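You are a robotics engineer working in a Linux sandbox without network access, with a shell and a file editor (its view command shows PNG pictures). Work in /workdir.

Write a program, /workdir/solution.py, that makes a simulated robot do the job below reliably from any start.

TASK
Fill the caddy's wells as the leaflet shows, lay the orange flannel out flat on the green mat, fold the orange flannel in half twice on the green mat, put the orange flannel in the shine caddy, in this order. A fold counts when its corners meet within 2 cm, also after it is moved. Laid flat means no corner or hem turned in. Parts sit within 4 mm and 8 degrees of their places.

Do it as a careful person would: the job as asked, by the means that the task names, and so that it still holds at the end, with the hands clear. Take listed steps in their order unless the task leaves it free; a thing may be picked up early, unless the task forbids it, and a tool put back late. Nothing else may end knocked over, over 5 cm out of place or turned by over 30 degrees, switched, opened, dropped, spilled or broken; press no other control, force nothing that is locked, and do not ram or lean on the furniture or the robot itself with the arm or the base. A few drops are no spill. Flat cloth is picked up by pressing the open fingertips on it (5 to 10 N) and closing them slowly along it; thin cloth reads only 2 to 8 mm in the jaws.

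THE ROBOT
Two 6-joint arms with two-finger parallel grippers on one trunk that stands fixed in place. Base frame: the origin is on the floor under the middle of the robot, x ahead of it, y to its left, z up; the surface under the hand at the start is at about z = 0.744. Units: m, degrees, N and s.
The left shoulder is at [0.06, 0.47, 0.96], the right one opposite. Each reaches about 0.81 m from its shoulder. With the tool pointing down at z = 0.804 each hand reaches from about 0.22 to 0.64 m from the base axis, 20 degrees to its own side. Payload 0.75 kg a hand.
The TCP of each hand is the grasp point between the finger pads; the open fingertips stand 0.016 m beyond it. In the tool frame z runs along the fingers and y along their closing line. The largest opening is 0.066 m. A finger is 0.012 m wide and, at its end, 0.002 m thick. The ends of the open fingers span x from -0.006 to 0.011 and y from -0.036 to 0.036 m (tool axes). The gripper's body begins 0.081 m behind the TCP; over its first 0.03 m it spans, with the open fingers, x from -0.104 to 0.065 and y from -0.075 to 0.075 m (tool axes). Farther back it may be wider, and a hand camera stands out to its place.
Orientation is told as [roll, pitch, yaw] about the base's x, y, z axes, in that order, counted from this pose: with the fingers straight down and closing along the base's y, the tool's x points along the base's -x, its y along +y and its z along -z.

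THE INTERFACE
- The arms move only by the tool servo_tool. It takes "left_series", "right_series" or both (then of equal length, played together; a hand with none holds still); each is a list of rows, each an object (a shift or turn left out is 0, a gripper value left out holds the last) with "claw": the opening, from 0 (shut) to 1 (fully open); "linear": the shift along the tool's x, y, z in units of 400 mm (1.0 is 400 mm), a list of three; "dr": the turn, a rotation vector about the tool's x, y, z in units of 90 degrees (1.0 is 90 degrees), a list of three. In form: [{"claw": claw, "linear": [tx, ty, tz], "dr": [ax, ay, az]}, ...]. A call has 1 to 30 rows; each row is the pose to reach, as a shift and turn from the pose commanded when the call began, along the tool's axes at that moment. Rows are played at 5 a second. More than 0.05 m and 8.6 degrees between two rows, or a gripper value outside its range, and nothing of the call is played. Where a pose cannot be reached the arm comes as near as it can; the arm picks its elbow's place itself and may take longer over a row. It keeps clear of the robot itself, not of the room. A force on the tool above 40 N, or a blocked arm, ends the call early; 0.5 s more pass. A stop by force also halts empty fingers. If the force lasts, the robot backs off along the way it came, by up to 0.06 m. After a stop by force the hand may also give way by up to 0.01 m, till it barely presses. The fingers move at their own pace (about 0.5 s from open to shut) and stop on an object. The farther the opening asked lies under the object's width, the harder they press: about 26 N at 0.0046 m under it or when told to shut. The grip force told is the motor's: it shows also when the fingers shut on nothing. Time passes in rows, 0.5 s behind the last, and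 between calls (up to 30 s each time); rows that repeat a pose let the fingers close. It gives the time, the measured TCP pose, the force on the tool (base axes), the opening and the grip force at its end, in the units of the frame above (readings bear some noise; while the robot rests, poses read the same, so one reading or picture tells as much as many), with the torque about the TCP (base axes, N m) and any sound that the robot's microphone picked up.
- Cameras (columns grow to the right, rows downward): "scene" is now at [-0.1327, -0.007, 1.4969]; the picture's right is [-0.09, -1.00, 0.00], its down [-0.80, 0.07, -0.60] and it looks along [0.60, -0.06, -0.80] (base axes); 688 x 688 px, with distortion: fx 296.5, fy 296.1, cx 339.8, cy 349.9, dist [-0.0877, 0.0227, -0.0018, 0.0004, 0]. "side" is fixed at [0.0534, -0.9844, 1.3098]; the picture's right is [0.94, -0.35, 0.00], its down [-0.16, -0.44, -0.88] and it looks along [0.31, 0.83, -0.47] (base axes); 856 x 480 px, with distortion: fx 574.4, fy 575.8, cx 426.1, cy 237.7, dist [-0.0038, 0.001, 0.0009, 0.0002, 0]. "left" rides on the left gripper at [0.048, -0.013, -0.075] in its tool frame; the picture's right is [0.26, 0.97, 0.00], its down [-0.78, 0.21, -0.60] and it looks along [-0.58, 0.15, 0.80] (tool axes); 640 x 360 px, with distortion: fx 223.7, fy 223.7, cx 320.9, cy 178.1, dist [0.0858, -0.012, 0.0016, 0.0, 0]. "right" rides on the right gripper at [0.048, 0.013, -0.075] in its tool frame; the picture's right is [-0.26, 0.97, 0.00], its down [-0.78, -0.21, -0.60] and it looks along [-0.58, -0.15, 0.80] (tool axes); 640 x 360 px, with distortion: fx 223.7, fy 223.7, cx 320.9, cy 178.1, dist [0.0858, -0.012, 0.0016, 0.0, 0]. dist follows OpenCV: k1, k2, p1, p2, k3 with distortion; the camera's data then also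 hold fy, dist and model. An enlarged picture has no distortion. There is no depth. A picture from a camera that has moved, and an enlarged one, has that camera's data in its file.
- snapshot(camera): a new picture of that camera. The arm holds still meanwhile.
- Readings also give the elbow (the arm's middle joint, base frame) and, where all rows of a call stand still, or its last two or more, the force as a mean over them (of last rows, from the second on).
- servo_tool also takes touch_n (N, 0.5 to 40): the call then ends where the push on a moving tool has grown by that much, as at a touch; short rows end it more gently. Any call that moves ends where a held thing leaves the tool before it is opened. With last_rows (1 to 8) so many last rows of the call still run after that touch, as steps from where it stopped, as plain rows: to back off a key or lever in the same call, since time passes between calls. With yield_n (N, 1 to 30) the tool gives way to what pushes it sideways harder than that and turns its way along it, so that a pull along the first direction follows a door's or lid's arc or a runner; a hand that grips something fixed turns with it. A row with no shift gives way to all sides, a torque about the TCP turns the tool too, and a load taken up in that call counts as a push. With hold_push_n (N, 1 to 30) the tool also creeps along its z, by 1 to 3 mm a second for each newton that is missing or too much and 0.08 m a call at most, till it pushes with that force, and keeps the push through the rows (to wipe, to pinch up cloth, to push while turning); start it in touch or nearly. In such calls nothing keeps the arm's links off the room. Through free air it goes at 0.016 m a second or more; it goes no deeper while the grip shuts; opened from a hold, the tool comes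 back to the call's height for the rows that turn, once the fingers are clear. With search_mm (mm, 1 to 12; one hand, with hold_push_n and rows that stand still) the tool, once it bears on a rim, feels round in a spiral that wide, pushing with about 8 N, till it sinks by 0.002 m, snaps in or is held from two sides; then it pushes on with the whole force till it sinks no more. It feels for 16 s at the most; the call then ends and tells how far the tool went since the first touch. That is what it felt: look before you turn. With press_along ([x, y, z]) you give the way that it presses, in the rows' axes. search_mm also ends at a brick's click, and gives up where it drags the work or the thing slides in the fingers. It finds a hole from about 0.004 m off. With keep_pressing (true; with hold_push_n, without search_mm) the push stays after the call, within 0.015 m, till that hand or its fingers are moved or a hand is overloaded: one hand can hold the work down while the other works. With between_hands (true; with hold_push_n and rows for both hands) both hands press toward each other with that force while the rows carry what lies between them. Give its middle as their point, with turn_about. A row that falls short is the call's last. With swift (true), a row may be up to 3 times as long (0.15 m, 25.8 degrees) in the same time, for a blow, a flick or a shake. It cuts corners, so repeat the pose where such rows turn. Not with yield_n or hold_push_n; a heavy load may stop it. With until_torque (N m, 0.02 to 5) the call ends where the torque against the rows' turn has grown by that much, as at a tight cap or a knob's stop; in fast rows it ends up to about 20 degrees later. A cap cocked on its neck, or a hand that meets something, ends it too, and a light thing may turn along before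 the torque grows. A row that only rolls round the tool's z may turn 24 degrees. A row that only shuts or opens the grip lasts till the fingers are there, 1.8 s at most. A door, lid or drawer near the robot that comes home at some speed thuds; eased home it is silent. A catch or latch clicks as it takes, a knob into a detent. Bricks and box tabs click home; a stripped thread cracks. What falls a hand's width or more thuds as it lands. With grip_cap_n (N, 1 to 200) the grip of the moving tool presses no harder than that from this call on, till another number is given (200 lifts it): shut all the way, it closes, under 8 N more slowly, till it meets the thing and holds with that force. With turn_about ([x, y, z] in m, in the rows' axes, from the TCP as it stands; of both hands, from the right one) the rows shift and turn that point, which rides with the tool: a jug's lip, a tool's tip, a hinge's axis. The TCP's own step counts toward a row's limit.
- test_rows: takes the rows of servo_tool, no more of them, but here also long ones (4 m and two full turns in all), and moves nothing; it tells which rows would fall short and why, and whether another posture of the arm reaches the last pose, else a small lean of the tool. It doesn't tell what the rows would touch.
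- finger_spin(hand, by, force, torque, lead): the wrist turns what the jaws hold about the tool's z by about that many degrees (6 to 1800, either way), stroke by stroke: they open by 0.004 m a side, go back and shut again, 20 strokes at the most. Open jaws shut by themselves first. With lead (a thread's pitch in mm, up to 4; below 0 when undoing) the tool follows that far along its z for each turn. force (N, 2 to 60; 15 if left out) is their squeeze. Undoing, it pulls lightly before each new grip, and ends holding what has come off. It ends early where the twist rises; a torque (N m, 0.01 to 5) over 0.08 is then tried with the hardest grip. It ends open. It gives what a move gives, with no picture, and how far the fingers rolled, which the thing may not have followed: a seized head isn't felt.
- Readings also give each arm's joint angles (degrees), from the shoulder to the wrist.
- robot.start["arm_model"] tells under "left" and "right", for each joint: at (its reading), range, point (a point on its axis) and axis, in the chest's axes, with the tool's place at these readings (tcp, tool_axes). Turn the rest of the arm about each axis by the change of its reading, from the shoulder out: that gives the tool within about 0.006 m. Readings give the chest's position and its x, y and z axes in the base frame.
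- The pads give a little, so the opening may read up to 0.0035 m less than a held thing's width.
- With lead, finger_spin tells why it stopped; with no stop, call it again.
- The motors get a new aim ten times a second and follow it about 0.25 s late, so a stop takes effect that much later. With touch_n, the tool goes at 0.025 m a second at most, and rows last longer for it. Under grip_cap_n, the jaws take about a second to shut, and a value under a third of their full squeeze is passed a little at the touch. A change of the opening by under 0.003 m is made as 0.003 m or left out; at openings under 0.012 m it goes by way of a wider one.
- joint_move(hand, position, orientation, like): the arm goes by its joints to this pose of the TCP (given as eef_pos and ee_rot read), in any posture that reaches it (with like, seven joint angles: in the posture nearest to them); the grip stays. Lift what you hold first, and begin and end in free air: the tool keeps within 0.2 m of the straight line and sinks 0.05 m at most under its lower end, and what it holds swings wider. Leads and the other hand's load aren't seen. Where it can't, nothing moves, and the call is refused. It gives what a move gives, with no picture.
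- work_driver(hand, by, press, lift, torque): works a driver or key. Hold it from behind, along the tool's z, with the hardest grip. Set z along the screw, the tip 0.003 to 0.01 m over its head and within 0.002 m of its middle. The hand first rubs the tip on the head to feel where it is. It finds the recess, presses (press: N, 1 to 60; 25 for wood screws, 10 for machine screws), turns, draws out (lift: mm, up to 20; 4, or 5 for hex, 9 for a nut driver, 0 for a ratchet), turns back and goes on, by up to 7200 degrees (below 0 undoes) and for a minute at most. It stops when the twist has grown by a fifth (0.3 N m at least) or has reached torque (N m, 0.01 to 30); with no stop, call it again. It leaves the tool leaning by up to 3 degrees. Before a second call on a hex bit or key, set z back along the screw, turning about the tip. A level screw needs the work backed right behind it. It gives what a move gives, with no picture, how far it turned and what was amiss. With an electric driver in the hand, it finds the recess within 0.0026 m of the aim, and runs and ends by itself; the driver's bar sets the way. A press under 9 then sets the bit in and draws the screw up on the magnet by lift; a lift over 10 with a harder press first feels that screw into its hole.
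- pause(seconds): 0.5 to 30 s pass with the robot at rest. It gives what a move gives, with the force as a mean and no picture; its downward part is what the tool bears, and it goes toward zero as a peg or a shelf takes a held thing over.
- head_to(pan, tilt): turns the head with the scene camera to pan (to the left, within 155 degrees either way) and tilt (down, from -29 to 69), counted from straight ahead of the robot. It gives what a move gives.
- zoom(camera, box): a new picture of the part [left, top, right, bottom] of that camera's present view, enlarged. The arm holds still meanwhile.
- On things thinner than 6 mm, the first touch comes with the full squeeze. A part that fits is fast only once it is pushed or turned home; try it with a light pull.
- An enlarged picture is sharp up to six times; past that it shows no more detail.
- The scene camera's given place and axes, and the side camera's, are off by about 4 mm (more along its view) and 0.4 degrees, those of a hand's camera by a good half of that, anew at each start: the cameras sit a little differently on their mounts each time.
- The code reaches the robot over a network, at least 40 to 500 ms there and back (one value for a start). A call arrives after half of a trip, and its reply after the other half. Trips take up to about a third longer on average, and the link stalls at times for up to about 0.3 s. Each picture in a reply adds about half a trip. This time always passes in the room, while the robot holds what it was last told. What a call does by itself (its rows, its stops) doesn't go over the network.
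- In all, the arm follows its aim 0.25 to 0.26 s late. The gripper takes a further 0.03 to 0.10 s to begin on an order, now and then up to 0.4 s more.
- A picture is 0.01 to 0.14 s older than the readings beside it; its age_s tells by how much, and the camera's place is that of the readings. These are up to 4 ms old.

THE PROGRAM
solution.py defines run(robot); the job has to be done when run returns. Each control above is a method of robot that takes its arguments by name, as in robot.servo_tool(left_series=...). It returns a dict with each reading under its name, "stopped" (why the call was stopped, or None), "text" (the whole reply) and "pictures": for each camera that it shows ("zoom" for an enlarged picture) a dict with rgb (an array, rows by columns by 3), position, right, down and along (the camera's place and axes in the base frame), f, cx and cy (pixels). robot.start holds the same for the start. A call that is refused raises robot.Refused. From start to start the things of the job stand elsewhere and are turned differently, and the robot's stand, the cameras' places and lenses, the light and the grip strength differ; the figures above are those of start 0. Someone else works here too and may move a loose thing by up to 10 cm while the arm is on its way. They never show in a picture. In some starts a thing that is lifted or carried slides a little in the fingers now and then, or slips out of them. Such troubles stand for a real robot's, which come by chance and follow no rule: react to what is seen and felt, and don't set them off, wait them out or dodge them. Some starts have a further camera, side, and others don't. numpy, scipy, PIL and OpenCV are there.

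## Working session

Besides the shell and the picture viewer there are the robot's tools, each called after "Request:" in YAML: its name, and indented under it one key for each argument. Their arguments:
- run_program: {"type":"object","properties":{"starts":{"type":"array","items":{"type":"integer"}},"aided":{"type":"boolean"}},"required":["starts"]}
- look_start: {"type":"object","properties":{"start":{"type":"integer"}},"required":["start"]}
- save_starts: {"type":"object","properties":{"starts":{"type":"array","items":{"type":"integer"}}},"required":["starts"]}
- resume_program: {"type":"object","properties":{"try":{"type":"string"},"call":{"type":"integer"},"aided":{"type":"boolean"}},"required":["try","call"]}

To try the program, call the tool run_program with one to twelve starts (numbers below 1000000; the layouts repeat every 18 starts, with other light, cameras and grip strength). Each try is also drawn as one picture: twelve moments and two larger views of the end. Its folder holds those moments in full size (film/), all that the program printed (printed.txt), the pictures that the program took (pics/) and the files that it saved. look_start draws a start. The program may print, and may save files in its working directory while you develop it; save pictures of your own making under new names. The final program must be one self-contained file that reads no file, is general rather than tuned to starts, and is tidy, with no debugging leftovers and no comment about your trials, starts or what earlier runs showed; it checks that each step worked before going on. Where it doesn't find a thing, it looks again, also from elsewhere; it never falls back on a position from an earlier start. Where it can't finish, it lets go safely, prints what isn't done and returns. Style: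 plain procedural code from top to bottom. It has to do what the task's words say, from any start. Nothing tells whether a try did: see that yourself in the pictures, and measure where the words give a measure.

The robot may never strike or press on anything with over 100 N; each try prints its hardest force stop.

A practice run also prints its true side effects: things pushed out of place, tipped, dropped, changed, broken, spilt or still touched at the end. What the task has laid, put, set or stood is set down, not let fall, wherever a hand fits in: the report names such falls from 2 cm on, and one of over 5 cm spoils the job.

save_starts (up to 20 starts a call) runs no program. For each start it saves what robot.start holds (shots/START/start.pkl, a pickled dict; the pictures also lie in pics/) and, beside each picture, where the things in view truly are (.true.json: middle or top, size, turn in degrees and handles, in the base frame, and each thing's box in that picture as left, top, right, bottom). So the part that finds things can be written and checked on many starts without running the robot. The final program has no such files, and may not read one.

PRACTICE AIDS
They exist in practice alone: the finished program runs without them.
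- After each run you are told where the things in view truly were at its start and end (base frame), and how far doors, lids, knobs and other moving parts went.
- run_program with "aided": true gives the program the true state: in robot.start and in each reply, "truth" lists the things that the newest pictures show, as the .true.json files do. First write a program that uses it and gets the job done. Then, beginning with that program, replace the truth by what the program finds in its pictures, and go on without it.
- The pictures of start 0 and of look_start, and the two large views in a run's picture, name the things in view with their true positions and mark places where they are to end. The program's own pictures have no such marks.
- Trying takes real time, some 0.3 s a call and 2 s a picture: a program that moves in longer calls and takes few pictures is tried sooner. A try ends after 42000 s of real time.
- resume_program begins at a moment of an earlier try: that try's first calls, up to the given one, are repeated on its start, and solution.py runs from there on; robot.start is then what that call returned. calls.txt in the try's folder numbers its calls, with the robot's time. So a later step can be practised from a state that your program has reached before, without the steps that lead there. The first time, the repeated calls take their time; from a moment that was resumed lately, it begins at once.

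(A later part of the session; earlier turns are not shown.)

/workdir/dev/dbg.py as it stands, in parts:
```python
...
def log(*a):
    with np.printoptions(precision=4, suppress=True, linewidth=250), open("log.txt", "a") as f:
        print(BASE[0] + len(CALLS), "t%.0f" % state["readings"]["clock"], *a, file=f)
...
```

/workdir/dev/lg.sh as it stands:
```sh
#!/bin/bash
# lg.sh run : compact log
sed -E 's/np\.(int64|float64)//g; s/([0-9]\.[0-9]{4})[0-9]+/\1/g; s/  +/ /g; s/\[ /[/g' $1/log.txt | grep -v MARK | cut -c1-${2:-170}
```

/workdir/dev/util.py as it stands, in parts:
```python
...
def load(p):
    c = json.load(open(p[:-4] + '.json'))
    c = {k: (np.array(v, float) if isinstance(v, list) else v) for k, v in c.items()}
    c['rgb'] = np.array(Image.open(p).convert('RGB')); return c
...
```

```bash
cd /workdir && for s in 22 26 14 12; do echo == $s; dev/lg.sh runs/029_start$s 150 | grep  "HELD\|seated\|TROUBLE\|STOPPED\|STAND\|Error\|TIPPED" | cut -c1-130| head -30; dev/lg.sh runs/029_start$s 150 | grep WELLS | tail -1; done
```

```text
== 22
43 t60 HELD -0.003 0.65 0.65 0.0534
49 t67 seated 0 0.0046 right [0.3867 -0.3743 0.7799] miss [2.8 0.7 -9.6] [0.2 -0.1 -0.4] F [-2.8, -0.4, 2.4] w 0.0534 18.7
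50 t84 seated 1 0.0079 right [0.3788 -0.3791 0.7769] miss [-7.9 -4.8 -3.1] [0.5 -2. -2.3] F [1.8, -2.0, 8.9] w 0.0534 18.7
95 t147 HELD 0.001 0.13 0.13 0.0268
101 t154 seated 0 0.0044 right [0.3782 -0.4397 0.7827] miss [-2.2 0.1 -9.4] [0. 0.6 0.5] F [1.9, -0.5, 3.9] w 0.0268 19.2
102 t172 seated 1 0.0103 right [0.3757 -0.4464 0.7769] miss [-2.5 -6.7 -5.8] [0.4 -1.4 0.5] F [8.4, 1.2, 10.5] w 0.0266 19.7
146 t237 HELD 0.002 0.71 0.71 0.0426
152 t244 seated 0 0.0043 right [0.376 -0.508 0.7772] miss [1. -0.6 -9.3] [-0.1 0.6 0. ] F [-7.6, 0.5, 8.6] w 0.0426 19.4
153 t260 seated 1 0.0047 right [0.3766 -0.5074 0.7767] miss [0.6 0.6 -0.5] [-0.2 -0.5 -1.9] F [-11.5, -5.1, 11.0] w 0.0426 20.0
179 t300 STOPPED servo_tool stopped in row 3 (right hand): the held thing left the tool; the commanded pose is now the measured on
199 t324 TROUBLE the cream jar has fallen out of reach
196 t324 WELLS [0, 1] [('0.85', array([0., 1.])), ('0.68', array([-0., -1.])), ('0.03', array([4., -6.])), ('0.18', array([-6., 5.]))]
== 26
42 t64 HELD 0.001 0.85 0.85 0.0542
45 t69 seated 0 0.0039 right [0.3351 -0.2689 0.7835] miss [1.4 1.3 -8.9] [-0.1 -0.1 0.6] F [-3.1, -3.4, 1.3] w 0.0542 20.8
46 t86 seated 1 0.0097 right [0.3279 -0.2692 0.7777] miss [-7.2 -0.2 -5.8] [-0.2 -0.3 -0.3] F [-0.1, -4.5, 10.9] w 0.0542 21.2
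90 t149 HELD 0.002 0.41 0.41 0.0254
94 t154 seated 0 0.0045 right [0.322 -0.329 0.7801] miss [-0.8 0.4 -9.5] [0.2 0.1 -0.2] F [1.7, 0.1, 3.2] w 0.0254 20.7
95 t172 seated 1 0.0064 right [0.3105 -0.3251 0.7782] miss [-11.6 3.9 -1.8] [-0. -0.3 -0.3] F [-2.0, -8.8, 12.9] w 0.0254 20.3
137 t234 HELD 0.000 0.69 0.69 0.043
143 t241 seated 0 -0.0009 right [0.3054 -0.3813 0.7853] miss [-0.3 0.3 -4.1] [0.4 -0.6 -0.5] F [0.9, 0.4, 2.8] w 0.043 21.1
144 t258 seated 1 0.0070 right [0.3052 -0.3818 0.7774] miss [-0.2 -0.5 -7.9] [0.1 -0.1 0.7] F [-7.8, 3.5, 11.3] w 0.043 21.1
186 t320 HELD -0.002 0.42 0.42 0.031
192 t327 seated 0 -0.0044 right [0.3071 -0.4348 0.7905] miss [6.5 1.1 -0.6] [0.2 -1.8 0.2] F [-3.3, 0.1, 2.6] w 0.031 20.9
193 t345 seated 1 0.0028 right [0.2987 -0.4395 0.7834] miss [-8.4 -4.6 -7.1] [0.2 -1.2 -0.3] F [3.5, 0.0, 2.7] w 0.031 20.1
224 t392 HELD 0.001 0.35 0.35 0.031
229 t398 seated 0 0.0007 right [0.3011 -0.44 0.7831] miss [1.4 0.1 -5.7] [0.1 0.1 0.2] F [-6.4, -2.0, 9.8] w 0.031 20.6
230 t405 STOPPED servo_tool stopped in row 6 (right hand): it sank and bears again, or is held from two sides; the commanded pose 
230 t405 seated 1 0.0061 right [0.2998 -0.4378 0.7776] miss [0. 0. 0.] [0. 0. 0.] F [-0.3, 0.4, 3.4] w 0.031 20.2
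236 t413 WELLS [0, 1, 2, 3] [('0.87', array([0., 0.])), ('0.69', array([-0., 1.])), ('0.86', array([-0., 1.])), ('0.63', array([-1., 1.]))]
== 14
44 t67 HELD 0.007 0.69 0.66 0.0536
50 t74 seated 0 0.0033 right [0.2331 -0.1723 0.7796] miss [0.6 1.8 -8.3] [-0. 0.2 0.5] F [-3.9, -3.0, 2.5] w 0.0536 33.0
51 t92 seated 1 0.0062 right [0.2338 -0.1705 0.7767] miss [0.8 1.8 -2.9] [1.1 -0.1 0.3] F [0.8, 9.7, 3.7] w 0.0536 33.2
96 t159 HELD -0.001 0.34 0.34 0.0256
102 t166 seated 0 0.0006 right [0.2354 -0.2425 0.7822] miss [2.8 2.6 -5.7] [0.6 -0.3 0.5] F [-2.8, -5.3, 14.9] w 0.0256 32.4
103 t179 STOPPED servo_tool stopped in row 6 (right hand): it sank and bears again, or is held from two sides; the commanded pose 
103 t179 seated 1 0.0058 right [0.2291 -0.2396 0.777 ] miss [0. 0. 0.] [0. 0. 0.] F [1.0, 0.3, -0.3] w 0.0258 32.9
121 t228 TROUBLE the wax tin has fallen out of reach
109 t199 WELLS [] [('0.11', array([-6., 4.])), ('0.09', array([-6., 7.])), ('0.09', array([-8., 9.])), ('0.14', array([5., -6.]))]
== 12
57 t92 HELD -0.002 0.70 0.70 0.0537
60 t97 seated 0 -0.0018 right [0.2879 -0.3188 0.7845] miss [2.5 2.3 -3.1] [0.7 -1.1 0.4] F [1.6, 0.1, 2.4] w 0.0537 33.3
61 t108 seated 1 0.0043 right [0.2775 -0.3159 0.7784] miss [-10.3 2.9 -6.1] [-0.5 0.4 -0.3] F [-4.4, -7.6, 10.2] w 0.0537 32.9
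92 t158 HELD 0.001 0.82 0.82 0.0536
98 t166 seated 0 -0.0039 right [0.2825 -0.3147 0.7836] miss [5.1 3.1 -1.1] [0.6 -0.9 -0.2] F [-3.2, -1.7, 2.7] w 0.0536 32.8
99 t181 seated 1 0.0016 right [0.2812 -0.3243 0.7781] miss [-1.2 -9.6 -5.4] [0.9 -1.3 0.3] F [3.1, 2.1, 13.7] w 0.0536 33.1
129 t230 HELD 0.001 0.82 0.82 0.0534
135 t237 seated 0 0.0021 right [0.2819 -0.3228 0.778 ] miss [3.2 1.7 -7.1] [0.1 -0.4 0.3] F [-3.9, -1.5, 3.0] w 0.0534 32.6
136 t254 seated 1 0.0017 right [0.2751 -0.3297 0.7785] miss [-6.8 -7. 0.4] [0.8 -1.5 -0.7] F [2.9, -3.2, 4.3] w 0.0534 31.8
164 t301 HELD -0.002 0.77 0.77 0.0536
170 t309 seated 0 0.0015 right [0.2773 -0.3263 0.7813] miss [2.3 1.6 -6.5] [0.2 -0.3 -0.1] F [-4.3, -1.3, 6.3] w 0.0536 32.9
171 t326 seated 1 0.0052 right [0.2818 -0.3306 0.7776] miss [4.4 -4.3 -3.7] [-0.8 -0.5 0.5] F [6.0, 4.0, -1.2] w 0.0536 33.1
216 t399 HELD -0.003 0.33 0.33 0.0253
222 t407 seated 0 0.0002 right [0.2766 -0.3871 0.7839] miss [-2.4 -0. -5.2] [0. 0.5 0.5] F [-0.4, 0.4, 10.6] w 0.0253 32.7
223 t410 STOPPED servo_tool stopped in row 6 (right hand): it sank and bears again, or is held from two sides; the commanded pose 
223 t410 seated 1 0.0062 right [0.278 -0.3865 0.778 ] miss [0. 0. 0.] [0. 0. 0.] F [-2.1, -0.1, 3.2] w 0.0253 32.1
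266 t480 HELD -0.001 0.70 0.70 0.0427
272 t488 seated 0 -0.0046 right [0.2866 -0.4462 0.788 ] miss [7.4 0.8 -0.4] [0.1 -1.6 0.3] F [-1.6, -1.0, 3.2] w 0.0427 32.6
273 t506 seated 1 0.0051 right [0.2785 -0.4427 0.7782] miss [-8.1 3.5 -9.8] [-0.1 0.8 -1.2] F [-6.7, -2.6, 10.5] w 0.0427 32.8
318 t579 HELD -0.001 0.47 0.47 0.0303
324 t587 seated 0 0.0005 right [0.2833 -0.5073 0.786 ] miss [2.4 -1.3 -5.4] [-0.2 -0.1 0. ] F [-4.2, 1.2, 2.9] w 0.0303 30.9
325 t592 STOPPED servo_tool stopped in row 6 (right hand): it sank and bears again, or is held from two sides; the commanded pose 
325 t592 seated 1 0.0090 right [0.2837 -0.5066 0.7774] miss [0. 0. 0.] [0. 0. 0.] F [1.2, 0.4, 5.1] w 0.0303 31.0
331 t600 WELLS [0, 1, 2, 3] [('0.86', array([-0., -1.])), ('0.73', array([-2., 1.])), ('0.87', array([-1., 1.])), ('0.69', array([0., 0.]))]
```

```bash
cd /workdir; for r in runs/027_start* runs/028_start*; do dev/lg.sh $r 200 | grep -A3 " tried " | grep "tried\|seated\|SEARCH" | grep -v STOPPED | awk -v r=$r '{printf "%s ", $0; if ($0 ~ /seated/) print ""}' | sed -E 's/right \[[^]]*\]//g; s/\] \[[^]]*\] F/] F/g; s/SEARCH.{0,20}[^0-9]*[0-9]+[^0-9]*/SEARCH /; s/ t[0-9]+//g' | cut -c1-170; done | sort -k3 -n | awk '{print}' | head -64; dev/lg.sh runs/029_start14 170 | tail -22
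```

```text
169 tried -0.0000  miss [0.9 2.3 6. ] F [-1.5, -1.9, 23.9] w 0.0264 33.4 170 SEARCH 313 seated 0.0130  miss [0. 0. 0.] F [-0.5, -2.6, -0.5] w 0.0264 33.0 
135 tried 0.0003  miss [3.2 0.7 5.7] F [-0.9, 0.0, 21.9] w 0.0264 28.1 136 SEARCH 0, -110.0] the right tool went since the first touch: [-0.0058, 0.0033, -0.0141] chest p
180 tried 0.0006  miss [-1.5 -0.4 5.4] F [-4.7, -1.0, 25.7] w 0.0426 29.1 181 SEARCH 0111  miss [0. 0. 0.] F [2.8, 1.5, 7.2] w 0.0426 29.5 
244 tried 0.0008  miss [-1.3 0.9 5.2] F [-2.4, -1.0, 18.8] w 0.0306 27.8 245 SEARCH 0, -220.0] the right tool went since the first touch: [0.0046, -0.0012, -0.0128] chest
195 tried 0.0009  miss [-0.3 2.8 5.1] F [-3.4, 2.9, 25.9] w 0.0428 19.6 196 SEARCH 5, 17.1, 0.0, 124.9, 0.6, 39.4, 67.1] right_elbow: [0.204, -0.484, 1.2291] right joints
135 tried 0.0013  miss [1.7 0.7 4.7] F [-0.4, 0.7, 17.1] w 0.0264 19.6 136 SEARCH 0, -110.0] the right tool went since the first touch: [0.0005, 0.0034, -0.0133] chest po
145 tried 0.0015  miss [-1.1 -0.5 4.5] F [-3.5, -2.8, 24.9] w 0.0427 32.7 146 SEARCH 244 seated 0.0124  miss [0. 0. 0.] F [-1.5, 0.6, 3.3] w 0.0427 32.7 
174 tried 0.0015  miss [-1.2 0.3 4.5] F [-3.9, -0.3, 28.3] w 0.0428 32.4 175 SEARCH 0, -240.0] the right tool went since the first touch: [0.0013, -0.0027, -0.0107] chest
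155 tried 0.0021  miss [-2.9 -0.9 3.8] F [-3.3, -6.9, 29.5] w 0.0432 33.5 156 SEARCH 0, -10.0] the right tool went since the first touch: [-0.0009, -0.001, -0.0115] chest
265 tried 0.0029  miss [-1. 0.7 3.1] F [-4.0, -0.3, 33.5] w 0.0437 32.7 266 SEARCH 441 seated 0.0120  miss [0. 0. 0.] F [2.1, -1.0, 3.3] w 0.0428 33.1 
189 tried 0.0036  miss [0.4 -1.2 2.4] F [-1.2, 2.3, 15.8] w 0.0432 20.8 190 seated 0.0107  miss [-0.2 3.4 2.3] F [-2.5, 5.3, 16.4] w 0.043 20.9 
109 tried 0.0043  miss [1.2 1. 1.7] F [0.2, 0.1, 14.6] w 0.0265 33.1 110 seated 0.0130  miss [-0.8 1.3 0. ] F [1.1, -0.3, 10.5] w 0.0264 33.1 
180 tried 0.0044  miss [1.9 -0.9 1.6] F [1.6, -1.8, 7.9] w 0.0426 28.7 181 seated 0.0109  miss [0.2 -1.1 2.1] F [2.4, -1.8, 8.0] w 0.0426 28.5 
216 tried 0.0044  miss [0.2 0.6 1.7] F [-1.5, 1.5, 18.4] w 0.0265 32.8 217 seated 0.0138  miss [1.3 2. -0.8] F [2.0, 3.2, 3.9] w 0.0265 32.8 
220 tried 0.0054  miss [0.4 -2.1 0.6] F [-2.5, -4.8, 15.6] w 0.0303 31.3 221 seated 0.0127  miss [-0.7 -1.6 0.3] F [-0.2, -1.6, 17.3] w 0.0303 30.1 
85 tried 0.0060  miss [-1.3 0.5 0. ] F [2.9, 1.4, 4.1] w 0.0543 29.0 86 seated 0.0121  miss [-1.5 0.5 0.9] F [1.7, 0.7, 1.9] w 0.0543 28.7 
57 tried 0.0062  miss [-0.3 0.4 -0.2] F [0.6, 0.7, 3.1] w 0.0542 21.0 58 seated 0.0136  miss [-0.4 0.5 -0.6] F [2.3, 1.9, 2.8] w 0.0542 21.1 
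219 tried 0.0063  miss [-0.5 -1.4 -0.3] F [1.4, -0.3, 3.7] w 0.0428 33.1 220 seated 0.0127  miss [-1.5 -1.3 0.3] F [-2.6, -3.6, 8.5] w 0.0428 33.0 
139 tried 0.0066  miss [-0.8 0.1 -0.6] F [2.6, 1.6, 3.2] w 0.0264 20.5 140 seated 0.0134  miss [-1.6 0.1 -0.4] F [0.0, 1.2, 3.0] w 0.0264 20.6 
196 tried 0.0067  miss [-1.5 -0.2 -0.7] F [2.3, -0.4, 2.6] w 0.0302 32.3 197 seated 0.0130  miss [-1.3 -0.5 0. ] F [0.5, 0.4, 6.9] w 0.0302 32.3 
230 tried 0.0067  miss [0.2 0.5 -0.7] F [0.3, 0.3, 3.0] w 0.0307 28.3 231 seated 0.0131  miss [-0.3 0.6 -0.1] F [0.9, -1.0, 4.0] w 0.0307 28.6 
170 tried 0.0070  miss [-0.9 0.7 -1. ] F [0.7, 2.5, 3.4] w 0.0427 32.9 171 seated 0.0139  miss [-0.9 0.6 -0.9] F [1.1, 1.4, 2.7] w 0.0427 32.9 
196 tried 0.0070  miss [-0.1 1.1 -1. ] F [3.0, -0.7, 2.5] w 0.0429 29.1 197 seated 0.0134  miss [-0.2 1. -0.4] F [0.7, -0.5, 7.0] w 0.0429 28.9 
243 tried 0.0070  miss [0.1 0.3 -1. ] F [2.7, -1.0, 2.9] w 0.0304 31.0 244 seated 0.0131  miss [0.1 0.2 -0.1] F [1.4, -0.5, 3.9] w 0.0304 30.9 
231 tried 0.0071  miss [-0.3 0.4 -1.1] F [3.7, -0.5, 3.8] w 0.0303 32.4 232 seated 0.0134  miss [-0.1 0.7 -0.4] F [2.9, -1.0, 3.6] w 0.0303 32.1 
46 tried 0.0071  miss [-2.5 -0.5 -1.1] F [0.7, 1.1, 2.7] w 0.0543 29.1 47 seated 0.0118  miss [-2.6 -0.2 1.2] F [-4.7, -0.6, 11.1] w 0.0543 28.3 
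134 tried 0.0072  miss [-1.4 -0.3 -1.2] F [2.0, 0.0, 2.9] w 0.0264 20.6 135 seated 0.0140  miss [-2.1 0.1 -1. ] F [2.0, -0.6, 4.6] w 0.0264 20.5 
277 tried 0.0072  miss [-1.1 0.6 -1.2] F [2.4, -0.7, 3.6] w 0.0312 18.7 278 seated 0.0133  miss [-1. 0.9 -0.3] F [1.4, -0.2, 5.6] w 0.0312 19.8 
44 tried 0.0072  miss [-1.8 -0.1 -1.2] F [-1.4, 0.7, 2.6] w 0.0542 32.7 45 seated 0.0108  miss [-1.4 0.4 2.2] F [-3.1, -2.3, 23.1] w 0.0541 32.4 
86 tried 0.0072  miss [-1.8 -0.6 -1.2] F [0.2, 0.0, 5.7] w 0.0542 19.5 87 seated 0.0081  miss [-1.7 -0.6 4.9] F [-3.5, -2.0, 20.5] w 0.0542 19.8 
106 tried 0.0073  miss [-0.8 -1.2 -1.3] F [-0.6, 1.2, 3.6] w 0.026 33.7 107 seated 0.0146  miss [-1.2 -1.3 -1.6] F [0.3, 0.9, 3.6] w 0.026 33.4 
244 tried 0.0073  miss [1.1 0.7 -1.3] F [1.6, -0.3, 2.6] w 0.0304 25.6 245 seated 0.0135  miss [1. 0.8 -0.5] F [0.8, -0.9, 2.9] w 0.0304 25.2 
83 tried 0.0073  miss [-1.6 0.3 -1.3] F [2.7, -0.2, 3.9] w 0.0542 28.9 84 seated 0.0133  miss [-2.4 0.4 -0.3] F [1.4, -1.4, 11.2] w 0.0542 28.8 
195 tried 0.0074  miss [-1.3 1.8 -1.4] F [1.1, 0.0, 3.2] w 0.0432 26.3 196 seated 0.0141  miss [-1.6 2.2 -1.1] F [1.4, -0.6, 1.9] w 0.0432 25.9 
60 tried 0.0075  miss [-1.2 -1.5 -1.5] F [1.6, 2.1, 2.7] w 0.0542 33.1 61 seated 0.0138  miss [-1.6 -1.4 -0.8] F [-0.8, 1.1, 10.9] w 0.0542 33.4 
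50 tried 0.0076  miss [-0.8 -0.1 -1.6] F [0.4, 2.0, 2.5] w 0.054 33.0 51 seated 0.0127  miss [-0.8 0.2 0.3] F [-1.4, -1.2, 10.1] w 0.054 33.3 
86 tried 0.0076  miss [-0.8 -0.2 -1.6] F [1.3, -0.3, 2.6] w 0.0545 33.0 87 seated 0.0128  miss [-0.5 0.1 0.2] F [0.9, 1.0, 6.1] w 0.0545 33.0 
203 tried 0.0077  miss [-2. -0.5 -1.7] F [-0.4, 2.5, 3.3] w 0.0304 32.2 204 seated 0.0140  miss [-1.8 -0.5 -1. ] F [1.3, 1.0, 3.5] w 0.0304 32.7 
58 tried 0.0077  miss [-0.4 -0.9 -1.8] F [0.7, 1.3, 3.4] w 0.0544 33.0 59 seated 0.0140  miss [-0.4 -0.4 -1.1] F [-0.6, 0.2, 9.1] w 0.0544 32.4 
84 tried 0.0078  miss [-0.9 -0.3 -1.8] F [0.8, 1.5, 2.1] w 0.0544 32.9 85 seated 0.0134  miss [-1.1 -0.4 -0.4] F [0.1, 1.1, 6.2] w 0.0544 33.2 
44 tried 0.0079  miss [-0.7 -0.3 -2. ] F [0.4, -0.3, 2.3] w 0.0545 32.2 45 seated 0.0135  miss [-0.7 -0.2 -0.5] F [2.2, 0.1, 2.8] w 0.0545 32.3 
93 tried 0.0079  miss [0.1 -0.8 -1.9] F [0.8, 1.6, 3.1] w 0.0262 32.0 94 seated 0.0093  miss [0.3 -0.5 3.7] F [-3.4, -0.9, 20.0] w 0.0262 32.6 
134 tried 0.0080  miss [-3.2 -0.2 -2. ] F [0.9, 0.6, 3.4] w 0.0264 32.7 135 seated 0.0141  miss [-3.1 -0.6 -1.1] F [-0.1, -0.4, 6.9] w 0.0264 32.8 
86 tried 0.0080  miss [-0.3 0.1 -2. ] F [0.4, 0.8, 3.6] w 0.0547 20.8 87 seated 0.0115  miss [-0.1 0.2 1.5] F [-1.0, -0.4, 14.1] w 0.0547 20.4 
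128 tried 0.0081  miss [-1.7 0.2 -2.1] F [1.6, 0.8, 4.1] w 0.0265 29.2 129 seated 0.0117  miss [-2. 0.2 1.3] F [-1.9, 0.5, 14.6] w 0.0265 28.5 
135 tried 0.0081  miss [-1.3 0.9 -2.1] F [1.4, -0.5, 2.4] w 0.0264 32.7 136 seated 0.0132  miss [-1. 0.9 -0.2] F [0.8, -1.7, 11.6] w 0.0264 32.6 
226 tried 0.0081  miss [-2.3 1.1 -2.1] F [2.5, 0.3, 3.6] w 0.0307 19.9 227 seated 0.0138  miss [-2.1 1.2 -0.8] F [0.2, -0.5, 7.2] w 0.0307 20.0 
244 tried 0.0081  miss [-1.6 0.6 -2.1] F [1.1, -0.6, 2.8] w 0.0305 32.2 245 seated 0.0128  miss [-1.5 0.6 0.2] F [0.5, -1.2, 13.8] w 0.0305 32.4 
316 tried 0.0081  miss [-1.6 0.2 -2.1] F [1.8, -0.2, 2.9] w 0.0303 31.6 317 seated 0.0126  miss [-1.7 0.5 0.4] F [0.4, 0.4, 16.7] w 0.0303 31.3 
86 tried 0.0081  miss [-1.6 0.7 -2.1] F [1.0, -1.0, 3.0] w 0.0541 32.9 87 seated 0.0133  miss [-1.1 0.4 -0.3] F [1.2, -1.1, 12.7] w 0.0541 33.0 
116 tried 0.0082  miss [-0.6 2.9 -2.2] F [2.0, 0.4, 4.2] w 0.0264 32.0 117 seated 0.0135  miss [-0.7 2.9 -0.5] F [2.4, -0.4, 5.5] w 0.0264 32.9 
182 tried 0.0082  miss [0. -0.4 -2.2] F [-0.2, 0.1, 1.2] w 0.0428 33.4 183 seated 0.0136  miss [-0.8 -0.4 -0.7] F [-2.1, -0.4, 9.7] w 0.0428 33.3 
132 tried 0.0084  miss [-0.7 -0.1 -2.4] F [0.9, -0.6, 3.3] w 0.0263 28.5 133 seated 0.0135  miss [-0.6 -0.1 -0.5] F [0.4, -1.5, 9.3] w 0.0263 28.8 
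146 tried 0.0086  miss [-1.1 0.7 -2.6] F [0.6, 0.3, 4.1] w 0.0264 25.4 147 seated 0.0145  miss [-1.7 0.7 -1.5] F [1.1, 1.0, 6.6] w 0.0264 25.8 
295 tried 0.0086  miss [-0.1 0.1 -2.6] F [2.6, -0.9, 2.7] w 0.0307 28.1 296 seated 0.0112  miss [0.1 -0.2 1.8] F [-0.8, -0.4, 15.4] w 0.0307 28.2 
96 tried 0.0086  miss [-1.9 -0.6 -2.6] F [0.6, 0.0, 1.8] w 0.0548 25.9 97 seated 0.0142  miss [-3. -0.4 -1.2] F [-1.6, -0.4, 11.5] w 0.0548 26.2 
229 tried 0.0099  miss [1.6 -1.2 -3.9] F [-4.6, 1.2, 20.3] w 0.0432 20.4 230 seated 0.0097  miss [0. 0. 0.] F [-1.5, 0.4, 3.7] w 0.043 20.3 
84 t143 CLOSE right dauber 0.69 [0.3226 -0.0152 0.744 ] [0. 0. 1.] [0.327, -0.018, 0.783]
91 t151 gripped right [0.3197 -0.0212 0.7679] miss [-1. -2.7 -1.9] [-0.6 -0. 0.7] F [3.4, 4.1, -0.3] w 0.0256 33.2
96 t159 HELD -0.001 0.34 0.34 0.0256
96 t159 WELL [-1.5843 2.4928 0. ] 90
101 t164 over well right [0.2345 -0.2445 0.7881] miss [1.8 0.5 0.2] [0. -0.1 0.3] F [-5.4, -2.9, 2.3] w 0.0256 33.1
102 t166 seated 0 0.0006 right [0.2354 -0.2425 0.7822] miss [2.8 2.6 -5.7] [0.6 -0.3 0.5] F [-2.8, -5.3, 14.9] w 0.0256 32.4
103 t179 STOPPED servo_tool stopped in row 6 (right hand): it sank and bears again, or is held from two sides; the commanded pose is now the measured one
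103 t179 seated 1 0.0058 right [0.2291 -0.2396 0.777 ] miss [0. 0. 0.] [0. 0. 0.] F [1.0, 0.3, -0.3] w 0.0258 32.9
109 t199 WELLS [] [('0.11', array([-6., 4.])), ('0.09', array([-6., 7.])), ('0.09', array([-8., 9.])), ('0.14', array([5., -6.]))]
111 t199 SEEN wax tin 0 0.33 [0.575 0.0016 0.74 ] [0. 0. 1.] [0.233, -0.131, 0.769] 77
111 t199 SEEN wax tin 0 0.43 [0.5674 0.6288 0.74 ] [0.2079 -0.9781 0. ] [0.233, -0.131, 0.769] 77
112 t199 SEEN wax tin 1 0.33 [0.2325 -0.1351 0.74 ] [0. 0. 1.] [0.233, -0.131, 0.769] 77
112 t199 SEEN wax tin 1 0.50 [0.2274 -0.1357 0.74 ] [-0.0698 0.9976 0. ] [0.233, -0.131, 0.769] 77
114 t213 SEEN wax tin 2 0.24 [0.3448 0.5179 0.74 ] [0. 0. 1.] [0.233, -0.131, 0.769] 77
114 t213 SEEN wax tin 2 0.27 [0.3412 0.5226 0.74 ] [0.5299 -0.848 0. ] [0.233, -0.131, 0.769] 77
116 t215 SEEN wax tin 3 0.20 [0.2902 0.3855 0.74 ] [0. 0. 1.] [0.233, -0.131, 0.769] 77
116 t215 SEEN wax tin 3 0.17 [0.2986 0.4029 0.74 ] [-0.8829 0.4695 0. ] [0.233, -0.131, 0.769] 77
118 t218 SEEN wax tin 4 0.09 [0.1955 0.0963 0.744 ] [0. 0. 1.] [0.233, -0.131, 0.769] 77
118 t218 SEEN wax tin 4 0.08 [0.2262 0.1163 0.744 ] [-0.9994 -0.0349 0. ] [0.233, -0.131, 0.769] 77
121 t228 SEEN wax tin 5 0.46 [0.285 -0.179 0.746] [0. 0. 1.] [0.233, -0.131, 0.769] 77
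121 t228 SEEN wax tin 5 0.66 [0.2269 -0.1435 0.74 ] [0.1392 -0.9903 0. ] [0.233, -0.131, 0.769] 77
121 t228 TROUBLE the wax tin has fallen out of reach
```

View /workdir/runs/029_start14/film.png

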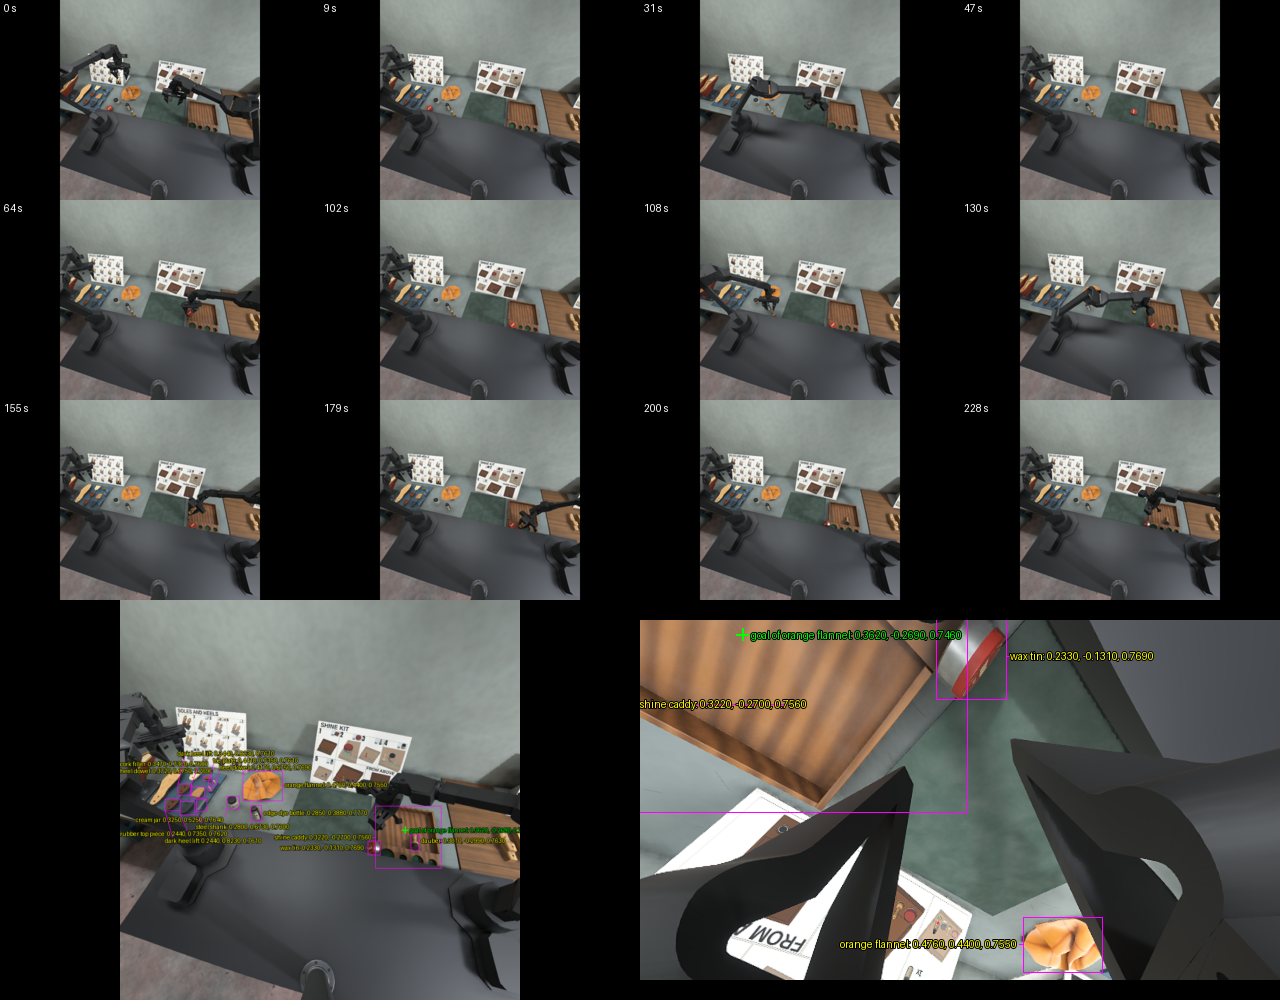

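```bash
cd /workdir && cat > dev/calls.py <<'E'
import pickle,sys,re
calls,_,_=pickle.load(open(sys.argv[1]+'/log.pkl','rb')); h=sys.argv[2]
for i in range(int(sys.argv[3])-1,min(int(sys.argv[4]),len(calls))):
    n,a,r=calls[i]
    if h+'_eef_pos' not in r: print(i+1,n); continue
    t=r.get('text',''); extra=[l[:130] for l in t.split('\n') if re.search('reach|sound|heard|thud|went',l)]
    print(i+1,n,len(a.get(h+'_series',[])),[k for k in a if 'series' not in k and n=='servo_tool'],'t%.1f'%r['clock'],r[h+'_eef_pos'],r[h+'_ee_rot'],'F',r[h+'_wrist_force'],'w',r[h+'_grip_width'],r[h+'_finger_force'],(r['stopped'] or '')[:70],extra)
E
python3 dev/calls.py runs/029_start14 right 100 109; echo; python3 dev/calls.py runs/029_start22 right 152 182 | cut -c1-220; dev/lg.sh runs/029_start22 150 | tail -12
```

```text
100 servo_tool 1 [] t163.0 [0.2388, -0.2504, 0.7888] [-0.6, -24.6, 134.9] F [2.1, 0.3, 2.7] w 0.0256 32.8  []
101 servo_tool 1 [] t163.9 [0.2412, -0.2485, 0.7893] [-0.9, -24.6, 135.3] F [-5.4, -2.9, 2.3] w 0.0256 33.1  []
102 servo_tool 6 ['hold_push_n', 'press_along'] t165.7 [0.2422, -0.2465, 0.7834] [-1.5, -24.8, 135.8] F [-2.8, -5.3, 14.9] w 0.0256 32.4  []
103 servo_tool 6 ['search_mm', 'hold_push_n', 'press_along'] t179.2 [0.2358, -0.2437, 0.7782] [-0.8, -24.6, 135.9] F [1.0, 0.3, -0.3] w 0.0258 32.9 stopped in row 6 (right hand): it sank and bears again, or is held fro ['the right tool went since the first touch: [-0.0061, 0.003, -0.0054]']
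104 servo_tool 2 [] t189.8 [0.2358, -0.2437, 0.7781] [-0.9, -24.6, 135.9] F [2.9, -0.7, 2.8] w 0.026 0.1  []
105 servo_tool 6 [] t191.6 [0.2332, -0.2441, 0.8534] [-0.2, -25.1, 135.8] F [-0.6, -0.4, -12.6] w 0.026 0.0  []
106 joint_move 0 [] t192.5 [0.2335, -0.2441, 0.8547] [-0.1, -25.1, 135.8] F [-0.2, -0.1, -12.6] w 0.026 0.0  []
107 servo_tool 29 [] t199.0 [0.2907, -0.6306, 1.0622] [0.9, 0.1, -32.7] F [0.4, 0.1, -4.8] w 0.046 0.0  ['heard: thud']
108 snapshot
109 zoom

152 servo_tool 6 ['hold_push_n', 'press_along'] t243.6 [0.3813, -0.5099, 0.7761] [-1.0, 0.4, -85.9] F [-7.6, 0.5, 8.6] w 0.0426 19.4  []
153 servo_tool 6 ['search_mm', 'hold_push_n', 'press_along'] t260.4 [0.3819, -0.5093, 0.7756] [-0.5, 0.1, -87.8] F [-11.5, -5.1, 11.0] w 0.0426 20.0  ['the right tool went since the first touch: [0.0004, 0.0006, -0.0002]
154 servo_tool 6 [] t262.2 [0.384, -0.4983, 0.8784] [-0.6, 1.1, -84.5] F [0.3, -0.1, -7.1] w 0.0426 20.6  []
155 joint_move 0 [] t263.0 [0.3845, -0.5053, 0.8838] [0.1, 0.5, -85.1] F [4.4, -0.1, -4.0] w 0.0426 19.5  []
156 servo_tool 1 [] t263.8 [0.3795, -0.5052, 0.8664] [-0.8, 0.7, -85.1] F [1.0, 0.5, 1.7] w 0.0426 19.7  []
157 servo_tool 28 [] t270.0 [0.3554, -0.017, 0.8685] [0.9, 0.4, 57.9] F [-8.8, -12.5, -1.5] w 0.0426 20.1  []
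158 servo_tool 5 [] t271.6 [0.3561, -0.0172, 0.7851] [0.7, 0.7, 58.1] F [1.0, 1.9, 1.9] w 0.0426 20.1  []
159 servo_tool 9 ['hold_push_n', 'press_along'] t274.0 [0.3562, -0.0173, 0.7721] [0.6, 0.5, 58.1] F [-0.2, -0.7, 8.6] w 0.0426 20.3  []
160 servo_tool 2 [] t275.8 [0.3569, -0.0165, 0.7722] [0.6, 0.3, 58.2] F [3.1, 5.8, -0.3] w 0.0616 0.1  []
161 servo_tool 5 [] t277.4 [0.3552, -0.0167, 0.8373] [1.0, 0.4, 58.6] F [-0.4, -0.1, -5.3] w 0.0616 0.0  []
162 joint_move 0 [] t278.3 [0.3565, -0.0148, 0.8539] [1.0, 0.4, 58.6] F [-0.4, 1.2, -4.1] w 0.0616 0.1  []
163 servo_tool 21 [] t283.1 [0.2866, -0.624, 1.058] [0.8, 0.2, -34.0] F [6.1, -3.8, 2.9] w 0.0616 0.0  []
164 snapshot
165 zoom
166 snapshot
167 zoom
168 servo_tool 1 [] t285.5 [0.2859, -0.624, 1.058] [0.8, 0.3, -34.1] F [5.7, -3.1, 3.0] w 0.0616 0.0  []
169 servo_tool 18 [] t289.9 [0.3571, -0.016, 0.8552] [0.8, 0.4, 58.5] F [-7.4, -12.2, 0.1] w 0.0616 0.1  []
170 snapshot
171 servo_tool 3 [] t291.3 [0.3552, -0.0186, 0.818] [0.9, 0.5, 58.3] F [-0.3, 0.8, 2.4] w 0.0616 0.2  []
172 snapshot
173 servo_tool 1 [] t292.3 [0.3567, -0.0171, 0.8192] [0.8, 0.4, 58.1] F [-8.6, -11.8, 1.2] w 0.0616 0.1  []
174 servo_tool 5 [] t293.9 [0.3559, -0.0177, 0.7669] [0.9, 0.6, 57.8] F [1.2, 3.4, 2.5] w 0.0616 0.1  []
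175 servo_tool 1 [] t294.6 [0.3581, -0.0159, 0.7705] [0.6, 0.4, 57.8] F [-3.1, -3.9, -3.2] w 0.0616 0.2  []
176 servo_tool 1 [] t295.4 [0.3594, -0.0159, 0.7699] [0.6, 0.1, 57.8] F [6.1, 11.5, -3.4] w 0.0616 0.1  []
177 servo_tool 2 [] t297.1 [0.359, -0.0168, 0.7697] [0.6, 0.0, 57.8] F [8.1, 13.2, -0.3] w 0.0426 19.7  []
178 servo_tool 4 [] t298.5 [0.3577, -0.018, 0.8221] [0.8, 0.7, 57.9] F [-0.5, 0.4, -5.4] w 0.0426 20.2  []
179 servo_tool 23 [] t300.2 [0.3713, -0.0554, 0.8221] [0.5, 0.2, 41.7] F [2.3, 3.7, 1.3] w 0.0 15.9 stopped in row 3 (right hand): the held thing left the tool; the comma []
180 servo_tool 2 [] t302.4 [0.3712, -0.0558, 0.8223] [0.5, 0.4, 41.7] F [-2.6, -2.9, -0.8] w 0.062 0.1  []
181 servo_tool 3 [] t303.6 [0.3717, -0.0551, 0.8535] [0.4, 0.5, 41.7] F [0.3, 0.6, -4.9] w 0.062 0.0  []
182 joint_move 0 [] t304.4 [0.372, -0.0541, 0.8559] [0.6, 0.2, 41.7] F [3.4, 4.5, -3.7] w 0.062 0.1  []
177 t297 gripped right [0.3557 -0.0142 0.7712] miss [1.3 0.8 1.2] [0.4 -0.3 0.1] F [8.1, 13.2, -0.3] w 0.0426 19.7
179 t300 STOPPED servo_tool stopped in row 3 (right hand): the held thing left the tool; the commanded pose is now the measured one
185 t309 WELLS [0, 1] [('0.86', array([0., 1.])), ('0.68', array([-0., -1.])), ('0.04', array([4., -7.])), ('0.18', array([-5., 5.]))]
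187 t309 SEEN cream jar 0 0.53 [0.3529 0.0242 0.744 ] [0. 0. 1.] [0.365, 0.031, 0.766] 90
187 t309 WELL GRIP 0.0 -85.5104
190 t316 CLOSE right cream jar 0.43 [0.36 0.0253 0.744 ] [0. 0. 1.] [0.365, 0.031, 0.766]
196 t324 WELLS [0, 1] [('0.85', array([0., 1.])), ('0.68', array([-0., -1.])), ('0.03', array([4., -6.])), ('0.18', array([-6., 5.]))]
198 t324 SEEN cream jar 0 0.37 [0.4567 0.1512 0.74 ] [0. 0. 1.] [0.365, 0.031, 0.766] 90
198 t324 SEEN cream jar 0 0.43 [0.4627 0.1515 0.74 ] [0.309 -0.9511 0. ] [0.365, 0.031, 0.766] 90
199 t324 SEEN cream jar 1 0.42 [0.3444 -0.4696 0.759 ] [0. 0. 1.] [0.365, 0.031, 0.766] 90
199 t324 SEEN cream jar 1 0.59 [0.2295 -0.386 0.74 ] [-0. -1. 0.] [0.365, 0.031, 0.766] 90
199 t324 TROUBLE the cream jar has fallen out of reach
```

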